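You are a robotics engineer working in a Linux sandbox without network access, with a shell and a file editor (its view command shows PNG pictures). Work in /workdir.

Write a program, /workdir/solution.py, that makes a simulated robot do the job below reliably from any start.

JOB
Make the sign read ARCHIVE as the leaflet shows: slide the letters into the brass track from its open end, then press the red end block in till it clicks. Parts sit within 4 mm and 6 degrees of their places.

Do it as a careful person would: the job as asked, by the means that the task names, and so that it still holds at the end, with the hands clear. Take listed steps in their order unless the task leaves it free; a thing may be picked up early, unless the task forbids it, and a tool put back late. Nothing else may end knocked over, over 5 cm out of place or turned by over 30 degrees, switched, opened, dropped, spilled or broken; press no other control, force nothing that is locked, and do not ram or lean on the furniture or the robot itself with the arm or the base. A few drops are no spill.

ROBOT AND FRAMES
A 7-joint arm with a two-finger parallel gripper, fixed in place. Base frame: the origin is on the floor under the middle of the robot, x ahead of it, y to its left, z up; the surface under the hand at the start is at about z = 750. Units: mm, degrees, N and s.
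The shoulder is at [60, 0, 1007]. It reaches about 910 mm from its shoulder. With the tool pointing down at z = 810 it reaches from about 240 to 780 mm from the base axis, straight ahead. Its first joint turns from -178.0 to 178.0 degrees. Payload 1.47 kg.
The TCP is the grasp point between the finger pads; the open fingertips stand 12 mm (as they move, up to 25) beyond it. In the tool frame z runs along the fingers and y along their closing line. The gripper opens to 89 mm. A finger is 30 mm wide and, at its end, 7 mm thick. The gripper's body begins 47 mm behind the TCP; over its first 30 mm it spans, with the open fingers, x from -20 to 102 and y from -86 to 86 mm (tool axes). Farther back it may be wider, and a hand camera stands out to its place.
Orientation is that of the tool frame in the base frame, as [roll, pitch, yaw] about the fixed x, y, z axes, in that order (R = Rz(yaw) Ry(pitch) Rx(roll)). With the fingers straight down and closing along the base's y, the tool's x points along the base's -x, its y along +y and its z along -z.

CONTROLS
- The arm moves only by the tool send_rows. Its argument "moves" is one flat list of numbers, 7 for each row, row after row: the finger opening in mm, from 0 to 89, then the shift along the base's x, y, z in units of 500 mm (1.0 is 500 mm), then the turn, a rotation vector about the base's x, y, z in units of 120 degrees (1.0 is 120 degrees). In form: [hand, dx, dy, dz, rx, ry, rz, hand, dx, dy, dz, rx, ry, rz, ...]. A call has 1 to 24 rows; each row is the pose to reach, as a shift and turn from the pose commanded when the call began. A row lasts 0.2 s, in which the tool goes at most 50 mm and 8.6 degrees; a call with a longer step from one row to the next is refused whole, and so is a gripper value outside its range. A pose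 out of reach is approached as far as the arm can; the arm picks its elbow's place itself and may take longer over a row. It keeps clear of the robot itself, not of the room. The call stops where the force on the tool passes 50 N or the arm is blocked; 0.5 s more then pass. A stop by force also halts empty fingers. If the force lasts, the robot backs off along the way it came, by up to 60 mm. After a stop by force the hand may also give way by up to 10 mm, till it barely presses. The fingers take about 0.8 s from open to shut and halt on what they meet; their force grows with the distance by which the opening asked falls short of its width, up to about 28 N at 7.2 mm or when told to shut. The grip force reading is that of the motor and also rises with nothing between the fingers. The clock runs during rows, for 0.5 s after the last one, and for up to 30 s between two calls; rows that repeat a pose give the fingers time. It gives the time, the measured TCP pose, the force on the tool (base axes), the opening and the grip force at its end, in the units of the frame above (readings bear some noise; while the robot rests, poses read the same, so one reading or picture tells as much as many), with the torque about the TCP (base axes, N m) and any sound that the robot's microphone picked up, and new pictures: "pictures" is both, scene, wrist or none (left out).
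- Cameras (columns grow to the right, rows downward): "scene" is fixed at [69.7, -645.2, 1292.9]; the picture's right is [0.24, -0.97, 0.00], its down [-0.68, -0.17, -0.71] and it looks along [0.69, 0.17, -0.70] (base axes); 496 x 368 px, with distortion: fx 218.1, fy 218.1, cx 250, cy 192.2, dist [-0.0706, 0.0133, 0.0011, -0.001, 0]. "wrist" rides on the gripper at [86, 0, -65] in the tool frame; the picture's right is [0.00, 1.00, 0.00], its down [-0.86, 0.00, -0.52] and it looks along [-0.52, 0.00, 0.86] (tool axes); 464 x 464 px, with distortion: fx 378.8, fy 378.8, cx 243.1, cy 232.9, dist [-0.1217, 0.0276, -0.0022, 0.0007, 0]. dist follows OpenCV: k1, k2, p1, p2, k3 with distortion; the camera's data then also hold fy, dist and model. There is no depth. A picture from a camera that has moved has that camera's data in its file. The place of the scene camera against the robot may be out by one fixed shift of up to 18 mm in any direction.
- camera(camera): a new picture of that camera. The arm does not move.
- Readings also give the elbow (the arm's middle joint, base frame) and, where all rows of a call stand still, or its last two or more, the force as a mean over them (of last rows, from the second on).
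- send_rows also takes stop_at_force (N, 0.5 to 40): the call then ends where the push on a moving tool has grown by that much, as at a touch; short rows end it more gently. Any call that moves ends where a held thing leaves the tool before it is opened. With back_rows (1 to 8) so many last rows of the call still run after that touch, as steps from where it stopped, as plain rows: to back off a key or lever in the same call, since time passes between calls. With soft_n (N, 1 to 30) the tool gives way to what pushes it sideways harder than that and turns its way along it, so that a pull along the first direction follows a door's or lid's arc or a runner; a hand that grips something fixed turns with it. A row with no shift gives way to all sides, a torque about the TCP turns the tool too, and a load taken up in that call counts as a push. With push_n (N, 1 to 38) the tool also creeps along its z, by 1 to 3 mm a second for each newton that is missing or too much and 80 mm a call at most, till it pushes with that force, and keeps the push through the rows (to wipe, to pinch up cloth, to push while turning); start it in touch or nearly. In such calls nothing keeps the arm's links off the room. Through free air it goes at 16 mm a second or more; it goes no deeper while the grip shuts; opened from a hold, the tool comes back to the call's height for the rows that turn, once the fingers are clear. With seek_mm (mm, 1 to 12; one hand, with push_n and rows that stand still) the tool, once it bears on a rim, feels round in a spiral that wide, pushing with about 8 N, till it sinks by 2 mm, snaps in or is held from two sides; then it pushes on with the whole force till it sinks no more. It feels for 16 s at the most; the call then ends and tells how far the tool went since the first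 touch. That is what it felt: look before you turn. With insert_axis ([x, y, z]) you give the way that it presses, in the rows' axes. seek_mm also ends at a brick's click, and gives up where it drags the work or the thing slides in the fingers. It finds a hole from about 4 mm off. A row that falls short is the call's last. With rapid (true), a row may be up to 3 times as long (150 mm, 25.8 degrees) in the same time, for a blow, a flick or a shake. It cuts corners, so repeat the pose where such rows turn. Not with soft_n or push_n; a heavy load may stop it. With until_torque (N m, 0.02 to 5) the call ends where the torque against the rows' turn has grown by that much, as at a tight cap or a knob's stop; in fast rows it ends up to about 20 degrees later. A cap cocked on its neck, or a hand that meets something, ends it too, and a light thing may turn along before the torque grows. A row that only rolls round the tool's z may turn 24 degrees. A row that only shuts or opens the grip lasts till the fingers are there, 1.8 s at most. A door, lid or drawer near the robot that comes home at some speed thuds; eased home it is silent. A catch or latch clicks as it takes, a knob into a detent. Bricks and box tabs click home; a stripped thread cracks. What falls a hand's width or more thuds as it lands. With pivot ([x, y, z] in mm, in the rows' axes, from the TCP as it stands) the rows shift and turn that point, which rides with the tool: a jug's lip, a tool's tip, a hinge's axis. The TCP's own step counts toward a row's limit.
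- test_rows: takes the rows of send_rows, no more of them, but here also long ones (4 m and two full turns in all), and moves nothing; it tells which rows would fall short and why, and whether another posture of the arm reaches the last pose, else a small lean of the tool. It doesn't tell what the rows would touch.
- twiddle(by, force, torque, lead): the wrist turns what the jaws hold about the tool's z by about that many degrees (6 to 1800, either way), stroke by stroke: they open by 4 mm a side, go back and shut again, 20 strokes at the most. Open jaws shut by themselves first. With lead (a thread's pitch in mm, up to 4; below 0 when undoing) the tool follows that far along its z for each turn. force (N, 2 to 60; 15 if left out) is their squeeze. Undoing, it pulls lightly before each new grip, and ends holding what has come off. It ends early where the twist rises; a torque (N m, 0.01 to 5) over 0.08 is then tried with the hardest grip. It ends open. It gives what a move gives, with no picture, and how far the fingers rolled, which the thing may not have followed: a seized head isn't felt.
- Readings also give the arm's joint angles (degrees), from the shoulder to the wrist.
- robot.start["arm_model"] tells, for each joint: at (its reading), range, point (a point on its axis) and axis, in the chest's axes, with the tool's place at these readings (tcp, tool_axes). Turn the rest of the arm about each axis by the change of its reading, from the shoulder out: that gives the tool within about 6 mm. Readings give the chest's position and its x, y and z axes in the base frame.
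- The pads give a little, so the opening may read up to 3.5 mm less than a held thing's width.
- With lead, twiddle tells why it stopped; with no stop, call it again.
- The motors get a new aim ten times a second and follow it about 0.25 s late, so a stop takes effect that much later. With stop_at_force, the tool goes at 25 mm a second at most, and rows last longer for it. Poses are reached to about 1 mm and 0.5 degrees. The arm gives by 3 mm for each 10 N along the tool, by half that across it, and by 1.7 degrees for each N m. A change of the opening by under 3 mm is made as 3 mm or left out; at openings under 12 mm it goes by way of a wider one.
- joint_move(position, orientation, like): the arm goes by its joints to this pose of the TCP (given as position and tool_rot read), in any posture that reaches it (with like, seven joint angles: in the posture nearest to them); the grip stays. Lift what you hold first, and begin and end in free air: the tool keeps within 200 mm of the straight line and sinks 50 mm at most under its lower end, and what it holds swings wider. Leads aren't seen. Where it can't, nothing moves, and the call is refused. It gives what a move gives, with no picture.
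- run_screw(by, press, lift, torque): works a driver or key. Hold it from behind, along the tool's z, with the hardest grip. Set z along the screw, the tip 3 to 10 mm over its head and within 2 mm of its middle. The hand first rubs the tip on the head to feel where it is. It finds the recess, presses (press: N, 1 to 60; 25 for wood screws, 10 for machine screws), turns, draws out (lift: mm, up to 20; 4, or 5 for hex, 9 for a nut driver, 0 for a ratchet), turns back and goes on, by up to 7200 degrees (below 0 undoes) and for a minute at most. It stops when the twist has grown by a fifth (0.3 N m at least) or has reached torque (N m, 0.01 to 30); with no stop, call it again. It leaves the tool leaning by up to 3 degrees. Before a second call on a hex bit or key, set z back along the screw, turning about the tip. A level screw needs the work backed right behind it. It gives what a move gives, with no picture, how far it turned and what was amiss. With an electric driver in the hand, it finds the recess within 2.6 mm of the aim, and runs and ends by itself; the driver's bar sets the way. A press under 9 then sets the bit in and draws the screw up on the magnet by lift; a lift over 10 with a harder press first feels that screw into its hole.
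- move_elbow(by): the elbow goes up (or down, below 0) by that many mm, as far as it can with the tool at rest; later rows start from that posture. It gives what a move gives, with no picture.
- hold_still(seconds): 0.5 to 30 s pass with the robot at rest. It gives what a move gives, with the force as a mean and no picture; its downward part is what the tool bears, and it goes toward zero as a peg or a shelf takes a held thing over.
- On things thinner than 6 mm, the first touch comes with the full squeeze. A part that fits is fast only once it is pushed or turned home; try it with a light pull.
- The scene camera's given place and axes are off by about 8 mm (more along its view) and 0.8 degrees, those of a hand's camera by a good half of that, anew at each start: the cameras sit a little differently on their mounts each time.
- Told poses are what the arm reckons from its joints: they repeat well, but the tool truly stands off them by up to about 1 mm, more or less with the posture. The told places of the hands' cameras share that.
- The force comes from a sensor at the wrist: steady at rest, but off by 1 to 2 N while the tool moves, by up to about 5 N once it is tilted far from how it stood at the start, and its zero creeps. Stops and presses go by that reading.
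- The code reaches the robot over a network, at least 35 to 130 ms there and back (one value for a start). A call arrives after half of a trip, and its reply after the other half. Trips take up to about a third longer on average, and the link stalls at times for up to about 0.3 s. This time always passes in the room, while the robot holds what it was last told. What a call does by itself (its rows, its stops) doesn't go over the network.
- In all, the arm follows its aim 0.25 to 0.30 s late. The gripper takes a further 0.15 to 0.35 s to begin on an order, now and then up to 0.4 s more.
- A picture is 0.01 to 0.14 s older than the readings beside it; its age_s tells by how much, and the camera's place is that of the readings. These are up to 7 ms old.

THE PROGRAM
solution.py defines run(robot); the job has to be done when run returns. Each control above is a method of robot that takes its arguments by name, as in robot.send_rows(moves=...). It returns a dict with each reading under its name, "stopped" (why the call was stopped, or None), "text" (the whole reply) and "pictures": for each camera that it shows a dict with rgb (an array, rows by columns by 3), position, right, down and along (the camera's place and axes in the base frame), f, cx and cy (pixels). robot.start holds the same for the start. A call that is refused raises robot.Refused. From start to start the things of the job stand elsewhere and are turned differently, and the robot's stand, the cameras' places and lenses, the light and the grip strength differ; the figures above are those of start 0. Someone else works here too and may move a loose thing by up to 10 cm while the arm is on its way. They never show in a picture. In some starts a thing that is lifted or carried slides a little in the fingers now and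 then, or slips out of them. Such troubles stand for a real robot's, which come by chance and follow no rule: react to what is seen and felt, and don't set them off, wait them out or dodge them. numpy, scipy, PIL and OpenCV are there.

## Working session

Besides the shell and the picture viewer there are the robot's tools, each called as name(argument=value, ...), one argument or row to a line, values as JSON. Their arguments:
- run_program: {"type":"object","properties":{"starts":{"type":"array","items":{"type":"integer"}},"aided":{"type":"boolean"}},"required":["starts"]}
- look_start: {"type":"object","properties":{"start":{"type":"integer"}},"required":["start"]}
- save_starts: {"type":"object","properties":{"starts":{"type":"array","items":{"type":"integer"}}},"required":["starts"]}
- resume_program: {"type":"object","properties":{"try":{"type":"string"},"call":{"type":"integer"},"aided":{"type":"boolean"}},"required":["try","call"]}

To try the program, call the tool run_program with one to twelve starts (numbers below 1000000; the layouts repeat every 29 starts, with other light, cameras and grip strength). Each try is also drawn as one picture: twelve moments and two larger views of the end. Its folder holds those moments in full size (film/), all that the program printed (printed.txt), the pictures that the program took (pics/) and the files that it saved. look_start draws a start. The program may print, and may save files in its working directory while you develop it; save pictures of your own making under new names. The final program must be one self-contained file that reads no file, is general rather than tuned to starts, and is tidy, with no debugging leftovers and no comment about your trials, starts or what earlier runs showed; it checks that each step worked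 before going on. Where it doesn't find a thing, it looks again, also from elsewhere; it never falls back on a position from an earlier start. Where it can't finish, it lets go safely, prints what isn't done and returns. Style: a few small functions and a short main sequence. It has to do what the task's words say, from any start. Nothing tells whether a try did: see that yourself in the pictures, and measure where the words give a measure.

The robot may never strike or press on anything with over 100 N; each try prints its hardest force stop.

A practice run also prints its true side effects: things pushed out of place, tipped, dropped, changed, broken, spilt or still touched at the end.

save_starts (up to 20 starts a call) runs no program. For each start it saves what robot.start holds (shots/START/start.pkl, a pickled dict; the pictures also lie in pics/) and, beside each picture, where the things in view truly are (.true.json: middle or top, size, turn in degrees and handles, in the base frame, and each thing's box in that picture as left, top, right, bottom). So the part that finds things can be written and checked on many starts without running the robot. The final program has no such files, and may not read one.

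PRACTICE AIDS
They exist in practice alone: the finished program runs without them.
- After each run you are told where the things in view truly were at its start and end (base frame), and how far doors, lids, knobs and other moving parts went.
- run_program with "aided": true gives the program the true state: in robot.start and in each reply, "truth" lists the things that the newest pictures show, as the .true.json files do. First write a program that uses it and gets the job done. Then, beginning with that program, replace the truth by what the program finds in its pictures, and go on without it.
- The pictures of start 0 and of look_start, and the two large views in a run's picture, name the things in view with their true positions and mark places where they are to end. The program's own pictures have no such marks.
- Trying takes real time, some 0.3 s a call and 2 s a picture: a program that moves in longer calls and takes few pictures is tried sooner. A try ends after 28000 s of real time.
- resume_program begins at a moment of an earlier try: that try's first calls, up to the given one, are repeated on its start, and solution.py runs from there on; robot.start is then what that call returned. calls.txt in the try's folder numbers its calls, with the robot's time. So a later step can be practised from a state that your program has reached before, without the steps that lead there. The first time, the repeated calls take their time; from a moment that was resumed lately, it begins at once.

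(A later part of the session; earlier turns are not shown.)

run_program(
  starts=[1022,1031,1034,1036,1039,1040,1041,1042,1020,1035],
  aided=false,
)

```text
start 1022: the program ran to its end; ended at 1189 s after 627 calls; force stops 0; side effects: none; picture: runs/027_start1022/film.png
truly, at the start (base frame, mm): letter a tile middle [349.0, -526.0, 782.0], turned 101.0 degrees; letter r tile middle [76.0, -568.0, 763.0], turned 138.0 degrees; letter c tile middle [397.0, -322.0, 782.0], turned -172.0 degrees; letter h tile middle [134.0, -619.0, 782.0], turned 179.0 degrees; letter i tile middle [312.0, -609.0, 782.0], turned -69.0 degrees; letter v tile middle [206.0, -424.0, 765.0], turned -35.0 degrees; letter e tile middle [495.0, -372.0, 782.0], turned 35.0 degrees; sign base middle [257.0, -511.0, 785.0], turned -135.0 degrees
truly, at the end (base frame, mm): letter a tile middle [321.0, -447.0, 805.0], turned -135.0 degrees; letter r tile middle [302.0, -466.0, 805.0], turned -135.0 degrees; letter c tile middle [284.0, -485.0, 805.0], turned -135.0 degrees; letter h tile middle [264.0, -505.0, 805.0], turned -135.0 degrees; letter i tile middle [249.0, -520.0, 805.0], turned -135.0 degrees; letter v tile middle [233.0, -535.0, 805.0], turned -135.0 degrees; letter e tile middle [214.0, -555.0, 805.0], turned -135.0 degrees; end block middle [193.0, -576.0, 797.0], turned 45.0 degrees; sign base middle [257.0, -512.0, 785.0], turned -135.0 degrees; sign parts board middle [294.0, -548.0, 764.0], turned -135.0 degrees; letter n tile middle [403.0, -502.0, 782.0], turned -135.0 degrees; letter f tile middle [230.0, -675.0, 782.0], turned -135.0 degrees; sign leaflet middle [458.0, -705.0, 883.0], turned -134.0 degrees
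truly, parts that move: white-clipped folder cover turns from 0 (shut) to 182 (open) degrees: -0 at the start, -0 to -0 on the way, -0 at the end; navy folder cover turns from 0 (shut) to 182 (open) degrees: -0 at the start, -0 to -0 on the way, -0 at the end; manila folder cover turns from 0 (shut) to 182 (open) degrees: -0 at the start, -0 to -0 on the way, -0 at the end
end block: the part had to be dragged into the open; looking again
The sign reads ARCHIVE and the end block is home.

start 1031: the program ran to its end; ended at 759 s after 390 calls; force stops 0; side effects: none; picture: runs/027_start1031/film.png
truly, at the start (base frame, mm): letter a tile middle [489.0, -461.0, 782.0], turned -55.0 degrees; letter r tile middle [146.0, -624.0, 770.0], turned -179.0 degrees; letter c tile middle [456.0, -251.0, 782.0], turned 105.0 degrees; letter h tile middle [245.0, -597.0, 782.0], turned -15.0 degrees; letter i tile middle [423.0, -427.0, 782.0], turned 79.0 degrees; letter v tile middle [489.0, -165.0, 770.0], turned 39.0 degrees; letter e tile middle [605.0, -346.0, 782.0], turned -111.0 degrees; end block middle [282.0, -562.0, 770.0], turned -43.0 degrees; sign base middle [363.0, -405.0, 785.0], turned -135.0 degrees; sign parts board middle [400.0, -442.0, 764.0], turned -135.0 degrees; letter n tile middle [509.0, -396.0, 782.0], turned -135.0 degrees; letter f tile middle [336.0, -569.0, 782.0], turned -135.0 degrees; sign leaflet middle [558.0, -617.0, 883.0], turned -137.0 degrees
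truly, at the end (base frame, mm): letter a tile middle [428.0, -341.0, 805.0], turned -135.0 degrees; letter r tile middle [408.0, -360.0, 805.0], turned -135.0 degrees; letter c tile middle [390.0, -379.0, 805.0], turned -135.0 degrees; letter h tile middle [370.0, -398.0, 805.0], turned -135.0 degrees; letter i tile middle [355.0, -413.0, 805.0], turned -135.0 degrees; letter v tile middle [339.0, -430.0, 805.0], turned -135.0 degrees; letter e tile middle [320.0, -449.0, 805.0], turned -135.0 degrees; end block middle [299.0, -470.0, 797.0], turned -135.0 degrees; sign base middle [363.0, -405.0, 785.0], turned -135.0 degrees; sign parts board middle [400.0, -442.0, 764.0], turned -135.0 degrees; letter n tile middle [509.0, -396.0, 782.0], turned -135.0 degrees; letter f tile middle [336.0, -569.0, 782.0], turned -135.0 degrees; sign leaflet middle [558.0, -617.0, 883.0], turned -137.0 degrees
truly, parts that move: white-clipped folder cover turns from 0 (shut) to 182 (open) degrees: -0 at the start, -0 to -0 on the way, -0 at the end; manila folder cover turns from 0 (shut) to 182 (open) degrees: -0 at the start, -0 to -0 on the way, -0 at the end; navy folder cover turns from 0 (shut) to 182 (open) degrees: -0 at the start, -0 to -0 on the way, -0 at the end
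The sign reads ARCHIVE and the end block is home.

start 1034: the program ran to its end; ended at 1040 s after 593 calls; force stops 0; side effects: none; picture: runs/027_start1034/film.png
truly, at the start (base frame, mm): letter a tile middle [504.0, -474.0, 782.0], turned -179.0 degrees; letter r tile middle [206.0, -564.0, 782.0], turned -161.0 degrees; letter c tile middle [550.0, -260.0, 782.0], turned -149.0 degrees; letter h tile middle [266.0, -546.0, 782.0], turned 55.0 degrees; letter i tile middle [422.0, -514.0, 782.0], turned -3.0 degrees; letter v tile middle [349.0, -375.0, 770.0], turned -104.0 degrees; letter e tile middle [612.0, -423.0, 782.0], turned -95.0 degrees; end block middle [320.0, -597.0, 770.0], turned 139.0 degrees; sign base middle [398.0, -440.0, 785.0], turned -135.0 degrees; sign parts board middle [435.0, -477.0, 764.0], turned -135.0 degrees; letter f tile middle [371.0, -605.0, 782.0], turned -135.0 degrees; letter n tile middle [545.0, -431.0, 782.0], turned -135.0 degrees; stationery drawer middle [328.0, -257.0, 637.0], slid to 0.0 (shut 0.0, open 270.0)
truly, at the end (base frame, mm): letter a tile middle [463.0, -376.0, 805.0], turned -135.0 degrees; letter r tile middle [443.0, -395.0, 805.0], turned -135.0 degrees; letter c tile middle [425.0, -414.0, 805.0], turned -135.0 degrees; letter h tile middle [405.0, -434.0, 805.0], turned -135.0 degrees; letter i tile middle [390.0, -449.0, 805.0], turned -135.0 degrees; letter v tile middle [375.0, -465.0, 805.0], turned -135.0 degrees; letter e tile middle [356.0, -484.0, 805.0], turned -135.0 degrees; end block middle [334.0, -506.0, 797.0], turned 45.0 degrees; sign base middle [399.0, -441.0, 785.0], turned -135.0 degrees; sign parts board middle [435.0, -477.0,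 764.0], turned -135.0 degrees; letter n tile middle [545.0, -431.0, 782.0], turned -135.0 degrees; letter f tile middle [371.0, -605.0, 782.0], turned -135.0 degrees; sign leaflet middle [597.0, -646.0, 883.0], turned -136.0 degrees
truly, parts that move: stationery drawer slides from 0 (shut) to 270 (open) mm: 0 at the start, 0 to 0 on the way, 0 at the end; white-clipped folder cover turns from 0 (shut) to 182 (open) degrees: -0 at the start, -0 to -0 on the way, -0 at the end; manila folder cover turns from 0 (shut) to 182 (open) degrees: -0 at the start, -0 to -0 on the way, -0 at the end; navy folder cover turns from 0 (shut) to 182 (open) degrees: -0 at the start, -0 to -0 on the way, -0 at the end
C: the held thing left the tool; looking again
The sign reads ARCHIVE and the end block is home.

start 1036: the program ran to its end; ended at 807 s after 451 calls; force stops 0; side effects: none; picture: runs/027_start1036/film.png
truly, at the start (base frame, mm): letter a tile middle [440.0, -544.0, 782.0], turned -33.0 degrees; letter r tile middle [234.0, -619.0, 782.0], turned 75.0 degrees; letter c tile middle [423.0, -295.0, 770.0], turned -172.0 degrees; letter h tile middle [139.0, -634.0, 782.0], turned -71.0 degrees; letter i tile middle [374.0, -547.0, 782.0], turned 114.0 degrees; letter v tile middle [330.0, -402.0, 770.0], turned 72.0 degrees; letter e tile middle [506.0, -390.0, 782.0], turned -154.0 degrees; end block middle [295.0, -667.0, 770.0], turned 74.0 degrees; sign base middle [363.0, -476.0, 785.0], turned -135.0 degrees; letter f tile middle [336.0, -640.0, 782.0], turned -135.0 degrees; sign parts board middle [400.0, -513.0, 764.0], turned -135.0 degrees
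truly, at the end (base frame, mm): letter a tile middle [428.0, -411.0, 805.0], turned -135.0 degrees; letter r tile middle [408.0, -431.0, 805.0], turned -135.0 degrees; letter c tile middle [390.0, -450.0, 805.0], turned -135.0 degrees; letter h tile middle [370.0, -469.0, 805.0], turned -135.0 degrees; letter i tile middle [355.0, -484.0, 805.0], turned -135.0 degrees; letter v tile middle [339.0, -500.0, 805.0], turned -135.0 degrees; letter e tile middle [320.0, -520.0, 805.0], turned -135.0 degrees; end block middle [299.0, -541.0, 797.0], turned 46.0 degrees; sign base middle [363.0, -476.0, 785.0], turned -135.0 degrees; sign parts board middle [400.0, -513.0, 764.0], turned -135.0 degrees; letter n tile middle [509.0, -467.0, 782.0], turned -135.0 degrees; letter f tile middle [336.0, -640.0, 782.0], turned -135.0 degrees; stationery drawer middle [292.0, -292.0, 637.0], slid to 0.0 (shut 0.0, open 270.0); sign leaflet middle [546.0, -701.0, 883.0], turned -135.0 degrees
truly, parts that move: stationery drawer slides from 0 (shut) to 270 (open) mm: 0 at the start, 0 to 0 on the way, 0 at the end; white-clipped folder cover turns from 0 (shut) to 182 (open) degrees: -0 at the start, -0 to -0 on the way, -0 at the end; manila folder cover turns from 0 (shut) to 182 (open) degrees: -0 at the start, -0 to -0 on the way, -0 at the end; navy folder cover turns from 0 (shut) to 182 (open) degrees: -0 at the start, -0 to -0 on the way, -0 at the end
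The sign reads ARCHIVE and the end block is home.

start 1039: the program ran to its end; ended at 1686 s after 920 calls; force stops 0; side effects: none; picture: runs/027_start1039/film.png
truly, at the start (base frame, mm): letter a tile middle [460.0, -568.0, 782.0], turned -99.0 degrees; letter r tile middle [112.0, -731.0, 770.0], turned 6.0 degrees; letter c tile middle [364.0, -333.0, 763.0], turned -52.0 degrees; letter h tile middle [185.0, -712.0, 782.0], turned -1.0 degrees; letter i tile middle [357.0, -619.0, 782.0], turned -135.0 degrees; letter v tile middle [435.0, -264.0, 758.0], turned -169.0 degrees; letter e tile middle [601.0, -331.0, 758.0], turned -32.0 degrees; end block middle [335.0, -640.0, 770.0], turned -44.0 degrees; sign base middle [327.0, -511.0, 785.0], turned -135.0 degrees
truly, at the end (base frame, mm): letter a tile middle [392.0, -447.0, 805.0], turned -135.0 degrees; letter r tile middle [373.0, -466.0, 805.0], turned -135.0 degrees; letter c tile middle [354.0, -485.0, 805.0], turned -135.0 degrees; letter h tile middle [335.0, -504.0, 805.0], turned -135.0 degrees; letter i tile middle [320.0, -520.0, 805.0], turned -135.0 degrees; letter v tile middle [304.0, -536.0, 805.0], turned -135.0 degrees; letter e tile middle [285.0, -555.0, 805.0], turned -135.0 degrees; end block middle [264.0, -576.0, 797.0], turned 45.0 degrees; sign base middle [328.0, -512.0, 785.0], turned -135.0 degrees; sign parts board middle [364.0, -548.0, 764.0], turned -135.0 degrees; letter n tile middle [474.0, -502.0, 782.0], turned -135.0 degrees; letter f tile middle [301.0, -675.0, 782.0], turned -135.0 degrees; sign leaflet middle [559.0, -676.0, 883.0], turned -135.0 degrees
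truly, parts that move: white-clipped folder cover turns from 0 (shut) to 182 (open) degrees: -0 at the start, -0 to -0 on the way, -0 at the end; manila folder cover turns from 0 (shut) to 182 (open) degrees: -0 at the start, -0 to -0 on the way, -0 at the end; navy folder cover turns from 0 (shut) to 182 (open) degrees: -0 at the start, -0 to -0 on the way, -0 at the end
C: the held thing left the tool; looking again
C: the held thing left the tool; looking again
end block: the part is not in the fingers; looking again
end block: the held thing left the tool; looking again
The sign reads ARCHIVE and the end block is home.

start 1040: the program ran to its end; ended at 951 s after 515 calls; force stops 0; side effects: none; picture: runs/027_start1040/film.png
truly, at the start (base frame, mm): letter a tile middle [571.0, -517.0, 782.0], turned 102.0 degrees; letter r tile middle [244.0, -533.0, 763.0], turned -60.0 degrees; letter c tile middle [418.0, -380.0, 770.0], turned -10.0 degrees; letter h tile middle [240.0, -697.0, 770.0], turned -149.0 degrees; letter i tile middle [499.0, -548.0, 782.0], turned -135.0 degrees; letter v tile middle [593.0, -237.0, 782.0], turned 90.0 degrees; letter e tile middle [622.0, -319.0, 782.0], turned 10.0 degrees; end block middle [349.0, -634.0, 770.0], turned -129.0 degrees; sign base middle [469.0, -440.0, 785.0], turned -135.0 degrees; letter n tile middle [615.0, -431.0, 782.0], turned -135.0 degrees; stationery drawer middle [399.0, -257.0, 637.0], slid to 0.0 (shut 0.0, open 270.0); sign parts board middle [506.0, -477.0, 764.0], turned -135.0 degrees
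truly, at the end (base frame, mm): letter a tile middle [534.0, -376.0, 805.0], turned -135.0 degrees; letter r tile middle [515.0, -395.0, 805.0], turned -135.0 degrees; letter c tile middle [496.0, -414.0, 805.0], turned -135.0 degrees; letter h tile middle [477.0, -434.0, 805.0], turned -135.0 degrees; letter i tile middle [462.0, -449.0, 805.0], turned -135.0 degrees; letter v tile middle [445.0, -465.0, 805.0], turned -135.0 degrees; letter e tile middle [426.0, -484.0, 805.0], turned -135.0 degrees; end block middle [405.0, -505.0, 797.0], turned 45.0 degrees; sign base middle [469.0, -441.0, 785.0], turned -135.0 degrees; sign parts board middle [506.0, -477.0, 764.0], turned -135.0 degrees; letter n tile middle [615.0, -431.0, 782.0], turned -135.0 degrees; letter f tile middle [442.0, -605.0, 782.0], turned -135.0 degrees; sign leaflet middle [669.0, -640.0, 883.0], turned -134.0 degrees
truly, parts that move: stationery drawer slides from 0 (shut) to 270 (open) mm: 0 at the start, 0 to 0 on the way, 0 at the end; white-clipped folder cover turns from 0 (shut) to 182 (open) degrees: -0 at the start, -0 to -0 on the way, -0 at the end; manila folder cover turns from 0 (shut) to 182 (open) degrees: -0 at the start, -0 to -0 on the way, -0 at the end; navy folder cover turns from 0 (shut) to 182 (open) degrees: -0 at the start, -0 to -0 on the way, -0 at the end
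A: the part is not in the fingers; looking again
The sign reads ARCHIVE and the end block is home.

start 1041: the program ran to its end; ended at 1010 s after 538 calls; force stops 0; side effects: none; picture: runs/027_start1041/film.png
truly, at the start (base frame, mm): letter a tile middle [470.0, -484.0, 782.0], turned -111.0 degrees; letter r tile middle [72.0, -633.0, 763.0], turned 33.0 degrees; letter c tile middle [332.0, -300.0, 758.0], turned 64.0 degrees; letter h tile middle [225.0, -574.0, 782.0], turned -76.0 degrees; letter i tile middle [376.0, -530.0, 782.0], turned 136.0 degrees; letter v tile middle [446.0, -321.0, 782.0], turned 46.0 degrees; letter e tile middle [576.0, -372.0, 782.0], turned 153.0 degrees; end block middle [129.0, -717.0, 759.0], turned -63.0 degrees; index card middle [693.0, -240.0, 751.0], turned -132.0 degrees
truly, at the end (base frame, mm): letter a tile middle [392.0, -376.0, 805.0], turned -135.0 degrees; letter r tile middle [373.0, -396.0, 805.0], turned -135.0 degrees; letter c tile middle [354.0, -414.0, 805.0], turned -135.0 degrees; letter h tile middle [335.0, -434.0, 805.0], turned -135.0 degrees; letter i tile middle [319.0, -449.0, 805.0], turned -135.0 degrees; letter v tile middle [304.0, -465.0, 805.0], turned -135.0 degrees; letter e tile middle [284.0, -484.0, 805.0], turned -135.0 degrees; end block middle [263.0, -505.0, 797.0], turned 45.0 degrees; sign base middle [328.0, -441.0, 785.0], turned -135.0 degrees; sign parts board middle [364.0, -477.0, 764.0], turned -135.0 degrees; letter n tile middle [474.0, -431.0, 782.0], turned -135.0 degrees; letter f tile middle [301.0, -605.0, 782.0], turned -135.0 degrees; sign leaflet middle [540.0, -626.0, 883.0], turned -133.0 degrees
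truly, parts that move: white-clipped folder cover turns from 0 (shut) to 182 (open) degrees: -0 at the start, -0 to -0 on the way, -0 at the end; manila folder cover turns from 0 (shut) to 182 (open) degrees: -0 at the start, -0 to -0 on the way, -0 at the end; navy folder cover turns from 0 (shut) to 182 (open) degrees: -0 at the start, -0 to -0 on the way, -0 at the end
The sign reads ARCHIVE and the end block is home.

start 1042: the program ran to its end; ended at 1050 s after 613 calls; force stops 0; side effects: none; picture: runs/027_start1042/film.png
truly, at the start (base frame, mm): letter a tile middle [537.0, -464.0, 782.0], turned -64.0 degrees; letter r tile middle [207.0, -634.0, 770.0], turned -116.0 degrees; letter c tile middle [430.0, -328.0, 758.0], turned -112.0 degrees; letter h tile middle [282.0, -561.0, 782.0], turned 58.0 degrees; letter i tile middle [498.0, -498.0, 782.0], turned 135.0 degrees; letter v tile middle [569.0, -221.0, 770.0], turned 122.0 degrees; letter e tile middle [704.0, -300.0, 782.0], turned -125.0 degrees; end block middle [409.0, -683.0, 770.0], turned 7.0 degrees; sign base middle [469.0, -440.0, 785.0], turned -135.0 degrees; stationery drawer middle [399.0, -257.0, 637.0], slid to 0.0 (shut 0.0, open 270.0); letter n tile middle [615.0, -431.0, 782.0], turned -135.0 degrees; sign parts board middle [506.0, -477.0, 764.0], turned -135.0 degrees
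truly, at the end (base frame, mm): letter a tile middle [534.0, -376.0, 805.0], turned -135.0 degrees; letter r tile middle [514.0, -395.0, 805.0], turned -135.0 degrees; letter c tile middle [496.0, -414.0, 805.0], turned -135.0 degrees; letter h tile middle [476.0, -434.0, 805.0], turned -135.0 degrees; letter i tile middle [461.0, -449.0, 805.0], turned -135.0 degrees; letter v tile middle [445.0, -465.0, 805.0], turned -135.0 degrees; letter e tile middle [426.0, -484.0, 805.0], turned -135.0 degrees; end block middle [405.0, -505.0, 797.0], turned 45.0 degrees; sign base middle [469.0, -441.0, 785.0], turned -135.0 degrees; sign parts board middle [506.0, -477.0, 764.0], turned -135.0 degrees; letter n tile middle [615.0, -431.0, 782.0], turned -135.0 degrees; letter f tile middle [442.0, -605.0, 782.0], turned -135.0 degrees; stationery drawer middle [399.0, -257.0, 637.0], slid to 0.0 (shut 0.0, open 270.0); sign leaflet middle [674.0, -634.0, 883.0], turned -137.0 degrees
truly, parts that move: stationery drawer slides from 0 (shut) to 270 (open) mm: 0 at the start, 0 to 0 on the way, 0 at the end; white-clipped folder cover turns from 0 (shut) to 182 (open) degrees: -0 at the start, -0 to -0 on the way, -0 at the end; manila folder cover turns from 0 (shut) to 182 (open) degrees: -0 at the start, -0 to -0 on the way, -0 at the end; navy folder cover turns from 0 (shut) to 182 (open) degrees: -0 at the start, -0 to -0 on the way, -0 at the end
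C: the hand met something on its way; looking again
end block: the fingers missed the part; looking again
The sign reads ARCHIVE and the end block is home.

start 1020: the program ran to its end; ended at 816 s after 443 calls; force stops 0; side effects: none; picture: runs/027_start1020/film.png
truly, at the start (base frame, mm): letter a tile middle [446.0, -544.0, 782.0], turned -14.0 degrees; letter r tile middle [231.0, -660.0, 782.0], turned 124.0 degrees; letter c tile middle [320.0, -386.0, 770.0], turned 90.0 degrees; letter h tile middle [206.0, -593.0, 782.0], turned -115.0 degrees; letter i tile middle [400.0, -525.0, 782.0], turned -66.0 degrees; letter v tile middle [360.0, -346.0, 770.0], turned 70.0 degrees; letter e tile middle [641.0, -385.0, 782.0], turned 93.0 degrees; end block middle [266.0, -735.0, 770.0], turned 38.0 degrees; sign base middle [363.0, -476.0, 785.0], turned -135.0 degrees; letter n tile middle [509.0, -467.0, 782.0], turned -135.0 degrees; sign parts board middle [400.0, -513.0, 764.0], turned -135.0 degrees
truly, at the end (base frame, mm): letter a tile middle [428.0, -412.0, 805.0], turned -135.0 degrees; letter r tile middle [408.0, -431.0, 805.0], turned -135.0 degrees; letter c tile middle [390.0, -450.0, 805.0], turned -135.0 degrees; letter h tile middle [370.0, -469.0, 805.0], turned -135.0 degrees; letter i tile middle [355.0, -485.0, 805.0], turned -135.0 degrees; letter v tile middle [339.0, -501.0, 805.0], turned -135.0 degrees; letter e tile middle [320.0, -520.0, 805.0], turned -135.0 degrees; end block middle [299.0, -541.0, 797.0], turned 45.0 degrees; sign base middle [363.0, -476.0, 785.0], turned -135.0 degrees; sign parts board middle [400.0, -513.0, 764.0], turned -135.0 degrees; letter n tile middle [509.0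, -467.0, 782.0], turned -135.0 degrees; letter f tile middle [336.0, -640.0, 782.0], turned -135.0 degrees; sign leaflet middle [592.0, -650.0, 883.0], turned -135.0 degrees
truly, parts that move: white-clipped folder cover turns from 0 (shut) to 182 (open) degrees: -0 at the start, -0 to -0 on the way, -0 at the end; manila folder cover turns from 0 (shut) to 182 (open) degrees: -0 at the start, -0 to -0 on the way, -0 at the end; navy folder cover turns from 0 (shut) to 182 (open) degrees: -0 at the start, -0 to -0 on the way, -0 at the end
The sign reads ARCHIVE and the end block is home.

start 1035: the program ran to its end; ended at 1979 s after 1102 calls; force stops 0; side effects: none; picture: runs/027_start1035/film.png
truly, at the start (base frame, mm): letter a tile middle [406.0, -455.0, 782.0], turned -71.0 degrees; letter r tile middle [137.0, -612.0, 763.0], turned -125.0 degrees; letter c tile middle [401.0, -227.0, 770.0], turned 178.0 degrees; letter h tile middle [207.0, -593.0, 782.0], turned -161.0 degrees; letter i tile middle [378.0, -494.0, 782.0], turned -41.0 degrees; letter v tile middle [430.0, -198.0, 758.0], turned -111.0 degrees; letter e tile middle [605.0, -310.0, 782.0], turned -14.0 degrees; end block middle [190.0, -677.0, 758.0], turned 15.0 degrees; sign base middle [363.0, -405.0, 785.0], turned -135.0 degrees; letter f tile middle [336.0, -569.0, 782.0], turned -135.0 degrees; sign parts board middle [400.0, -442.0, 764.0], turned -135.0 degrees
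truly, at the end (base frame, mm): letter a tile middle [427.0, -340.0, 805.0], turned -135.0 degrees; letter r tile middle [408.0, -360.0, 805.0], turned -135.0 degrees; letter c tile middle [390.0, -379.0, 805.0], turned -135.0 degrees; letter h tile middle [370.0, -398.0, 805.0], turned -135.0 degrees; letter i tile middle [355.0, -414.0, 805.0], turned -135.0 degrees; letter v tile middle [339.0, -429.0, 805.0], turned -135.0 degrees; letter e tile middle [320.0, -448.0, 805.0], turned -135.0 degrees; end block middle [299.0, -470.0, 797.0], turned -135.0 degrees; sign base middle [363.0, -405.0, 785.0], turned -135.0 degrees; sign parts board middle [400.0, -442.0, 764.0], turned -135.0 degrees; letter n tile middle [509.0, -396.0, 782.0], turned -135.0 degrees; letter f tile middle [336.0, -569.0, 782.0], turned -135.0 degrees; sign leaflet middle [539.0, -622.0, 883.0], turned -135.0 degrees
truly, parts that move: white-clipped folder cover turns from 0 (shut) to 182 (open) degrees: -0 at the start, -0 to -0 on the way, -0 at the end; manila folder cover turns from 0 (shut) to 182 (open) degrees: -0 at the start, -0 to -0 on the way, -0 at the end; navy folder cover turns from 0 (shut) to 182 (open) degrees: -0 at the start, -0 to -0 on the way, -0 at the end
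H: the held thing left the tool; looking again
H: the held thing left the tool; looking again
V: the fingers missed the part; looking again
V: the held thing left the tool; looking again
E: the held thing left the tool; looking again
E: the part is not in the fingers; looking again
The sign reads ARCHIVE and the end block is home.
```

View /workdir/runs/027_start1035/film.png

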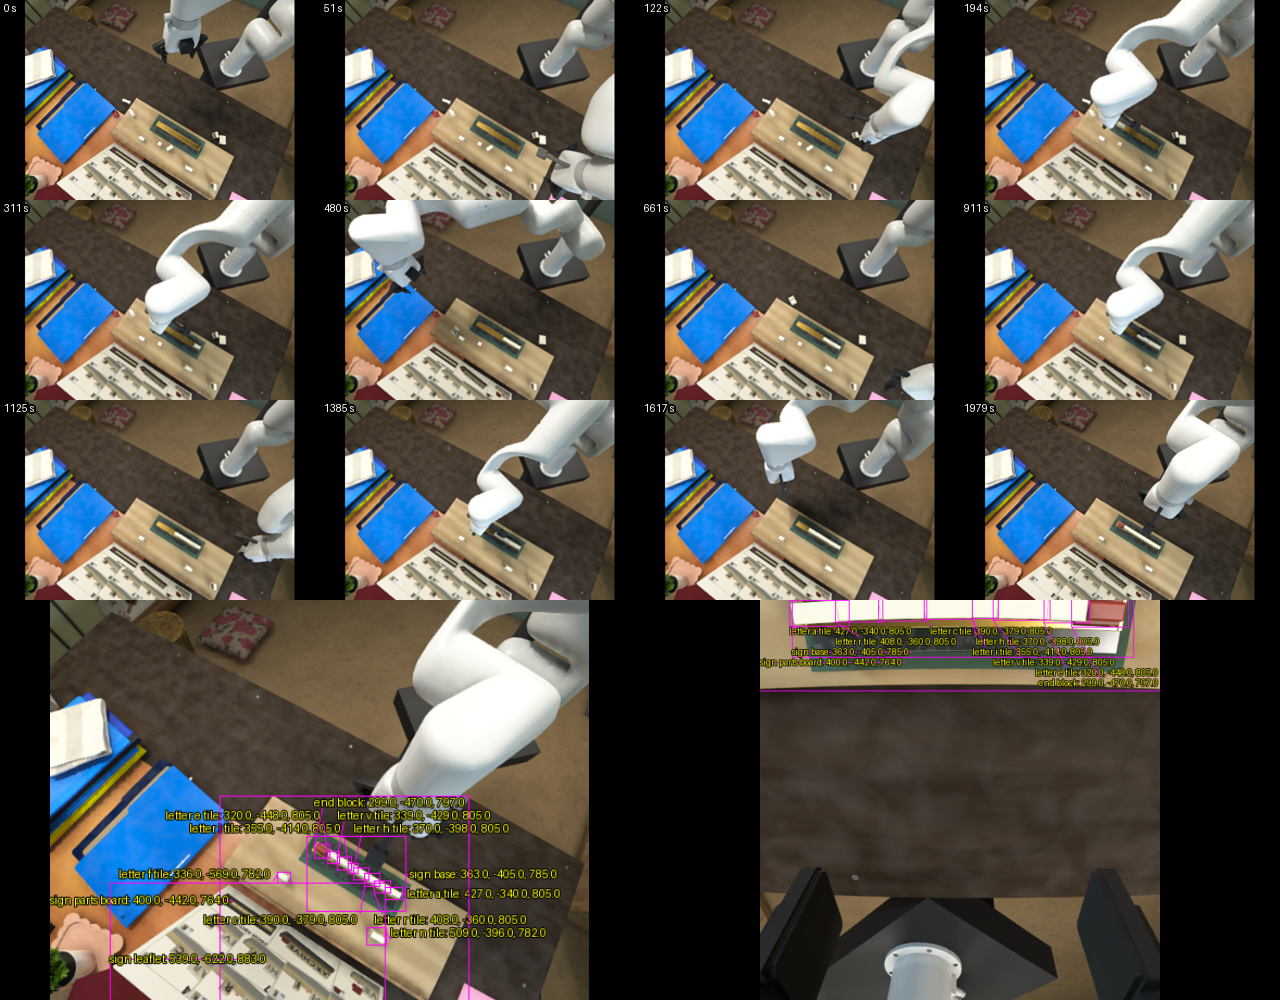

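```bash
cd /workdir; ls runs/027_start1035 | head; ls runs/027_start1035/film; grep -n -i "left the tool\|heard" runs/027_start1035/calls.txt | cut -c1-260 | head -30; echo; grep -n -i "left the tool\|heard" runs/027_start1039/calls.txt | cut -c1-260 | head
```

```text
calls.txt
film
film.png
pics
printed.txt
solution.py
00_0s.png
01_51s.png
02_122s.png
03_194s.png
04_311s.png
05_480s.png
06_661s.png
07_911s.png
08_1125s.png
09_1385s.png
10_1617s.png
11_1979s.png
```

```bash
cd /workdir; head -5 runs/027_start1035/calls.txt | cut -c1-200; ls runs/027_start1035/pics | tail -8; cat > dev/fronts.py <<'EOF'
import sys,glob,cv2,numpy as np
ims=[]
for d in sorted(glob.glob(f'/workdir/runs/{sys.argv[1]}_start*')):
    ps=sorted(glob.glob(d+'/pics/*wrist.png'),key=lambda p:int(p.split('/')[-1].split('_')[0]))
    im=cv2.imread(ps[-2])[150:320].copy()
    cv2.putText(im,d.split('start')[-1],(5,18),0,0.6,(0,255,255),2); ims.append(im)
while len(ims)%3: ims.append(np.zeros_like(ims[0]))
cv2.imwrite('/tmp/fronts.png',np.vstack([np.hstack(ims[i:i+3]) for i in range(0,len(ims),3)]))
EOF
python3 dev/fronts.py 027
```

```text
1 2.0 s joint_move
2 2.0 s camera
3 4.1 s joint_move
4 4.1 s camera
5 6.1 s joint_move
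993_wrist.json
993_wrist.png
995_wrist.json
995_wrist.png
997_wrist.json
997_wrist.png
999_wrist.json
999_wrist.png
```

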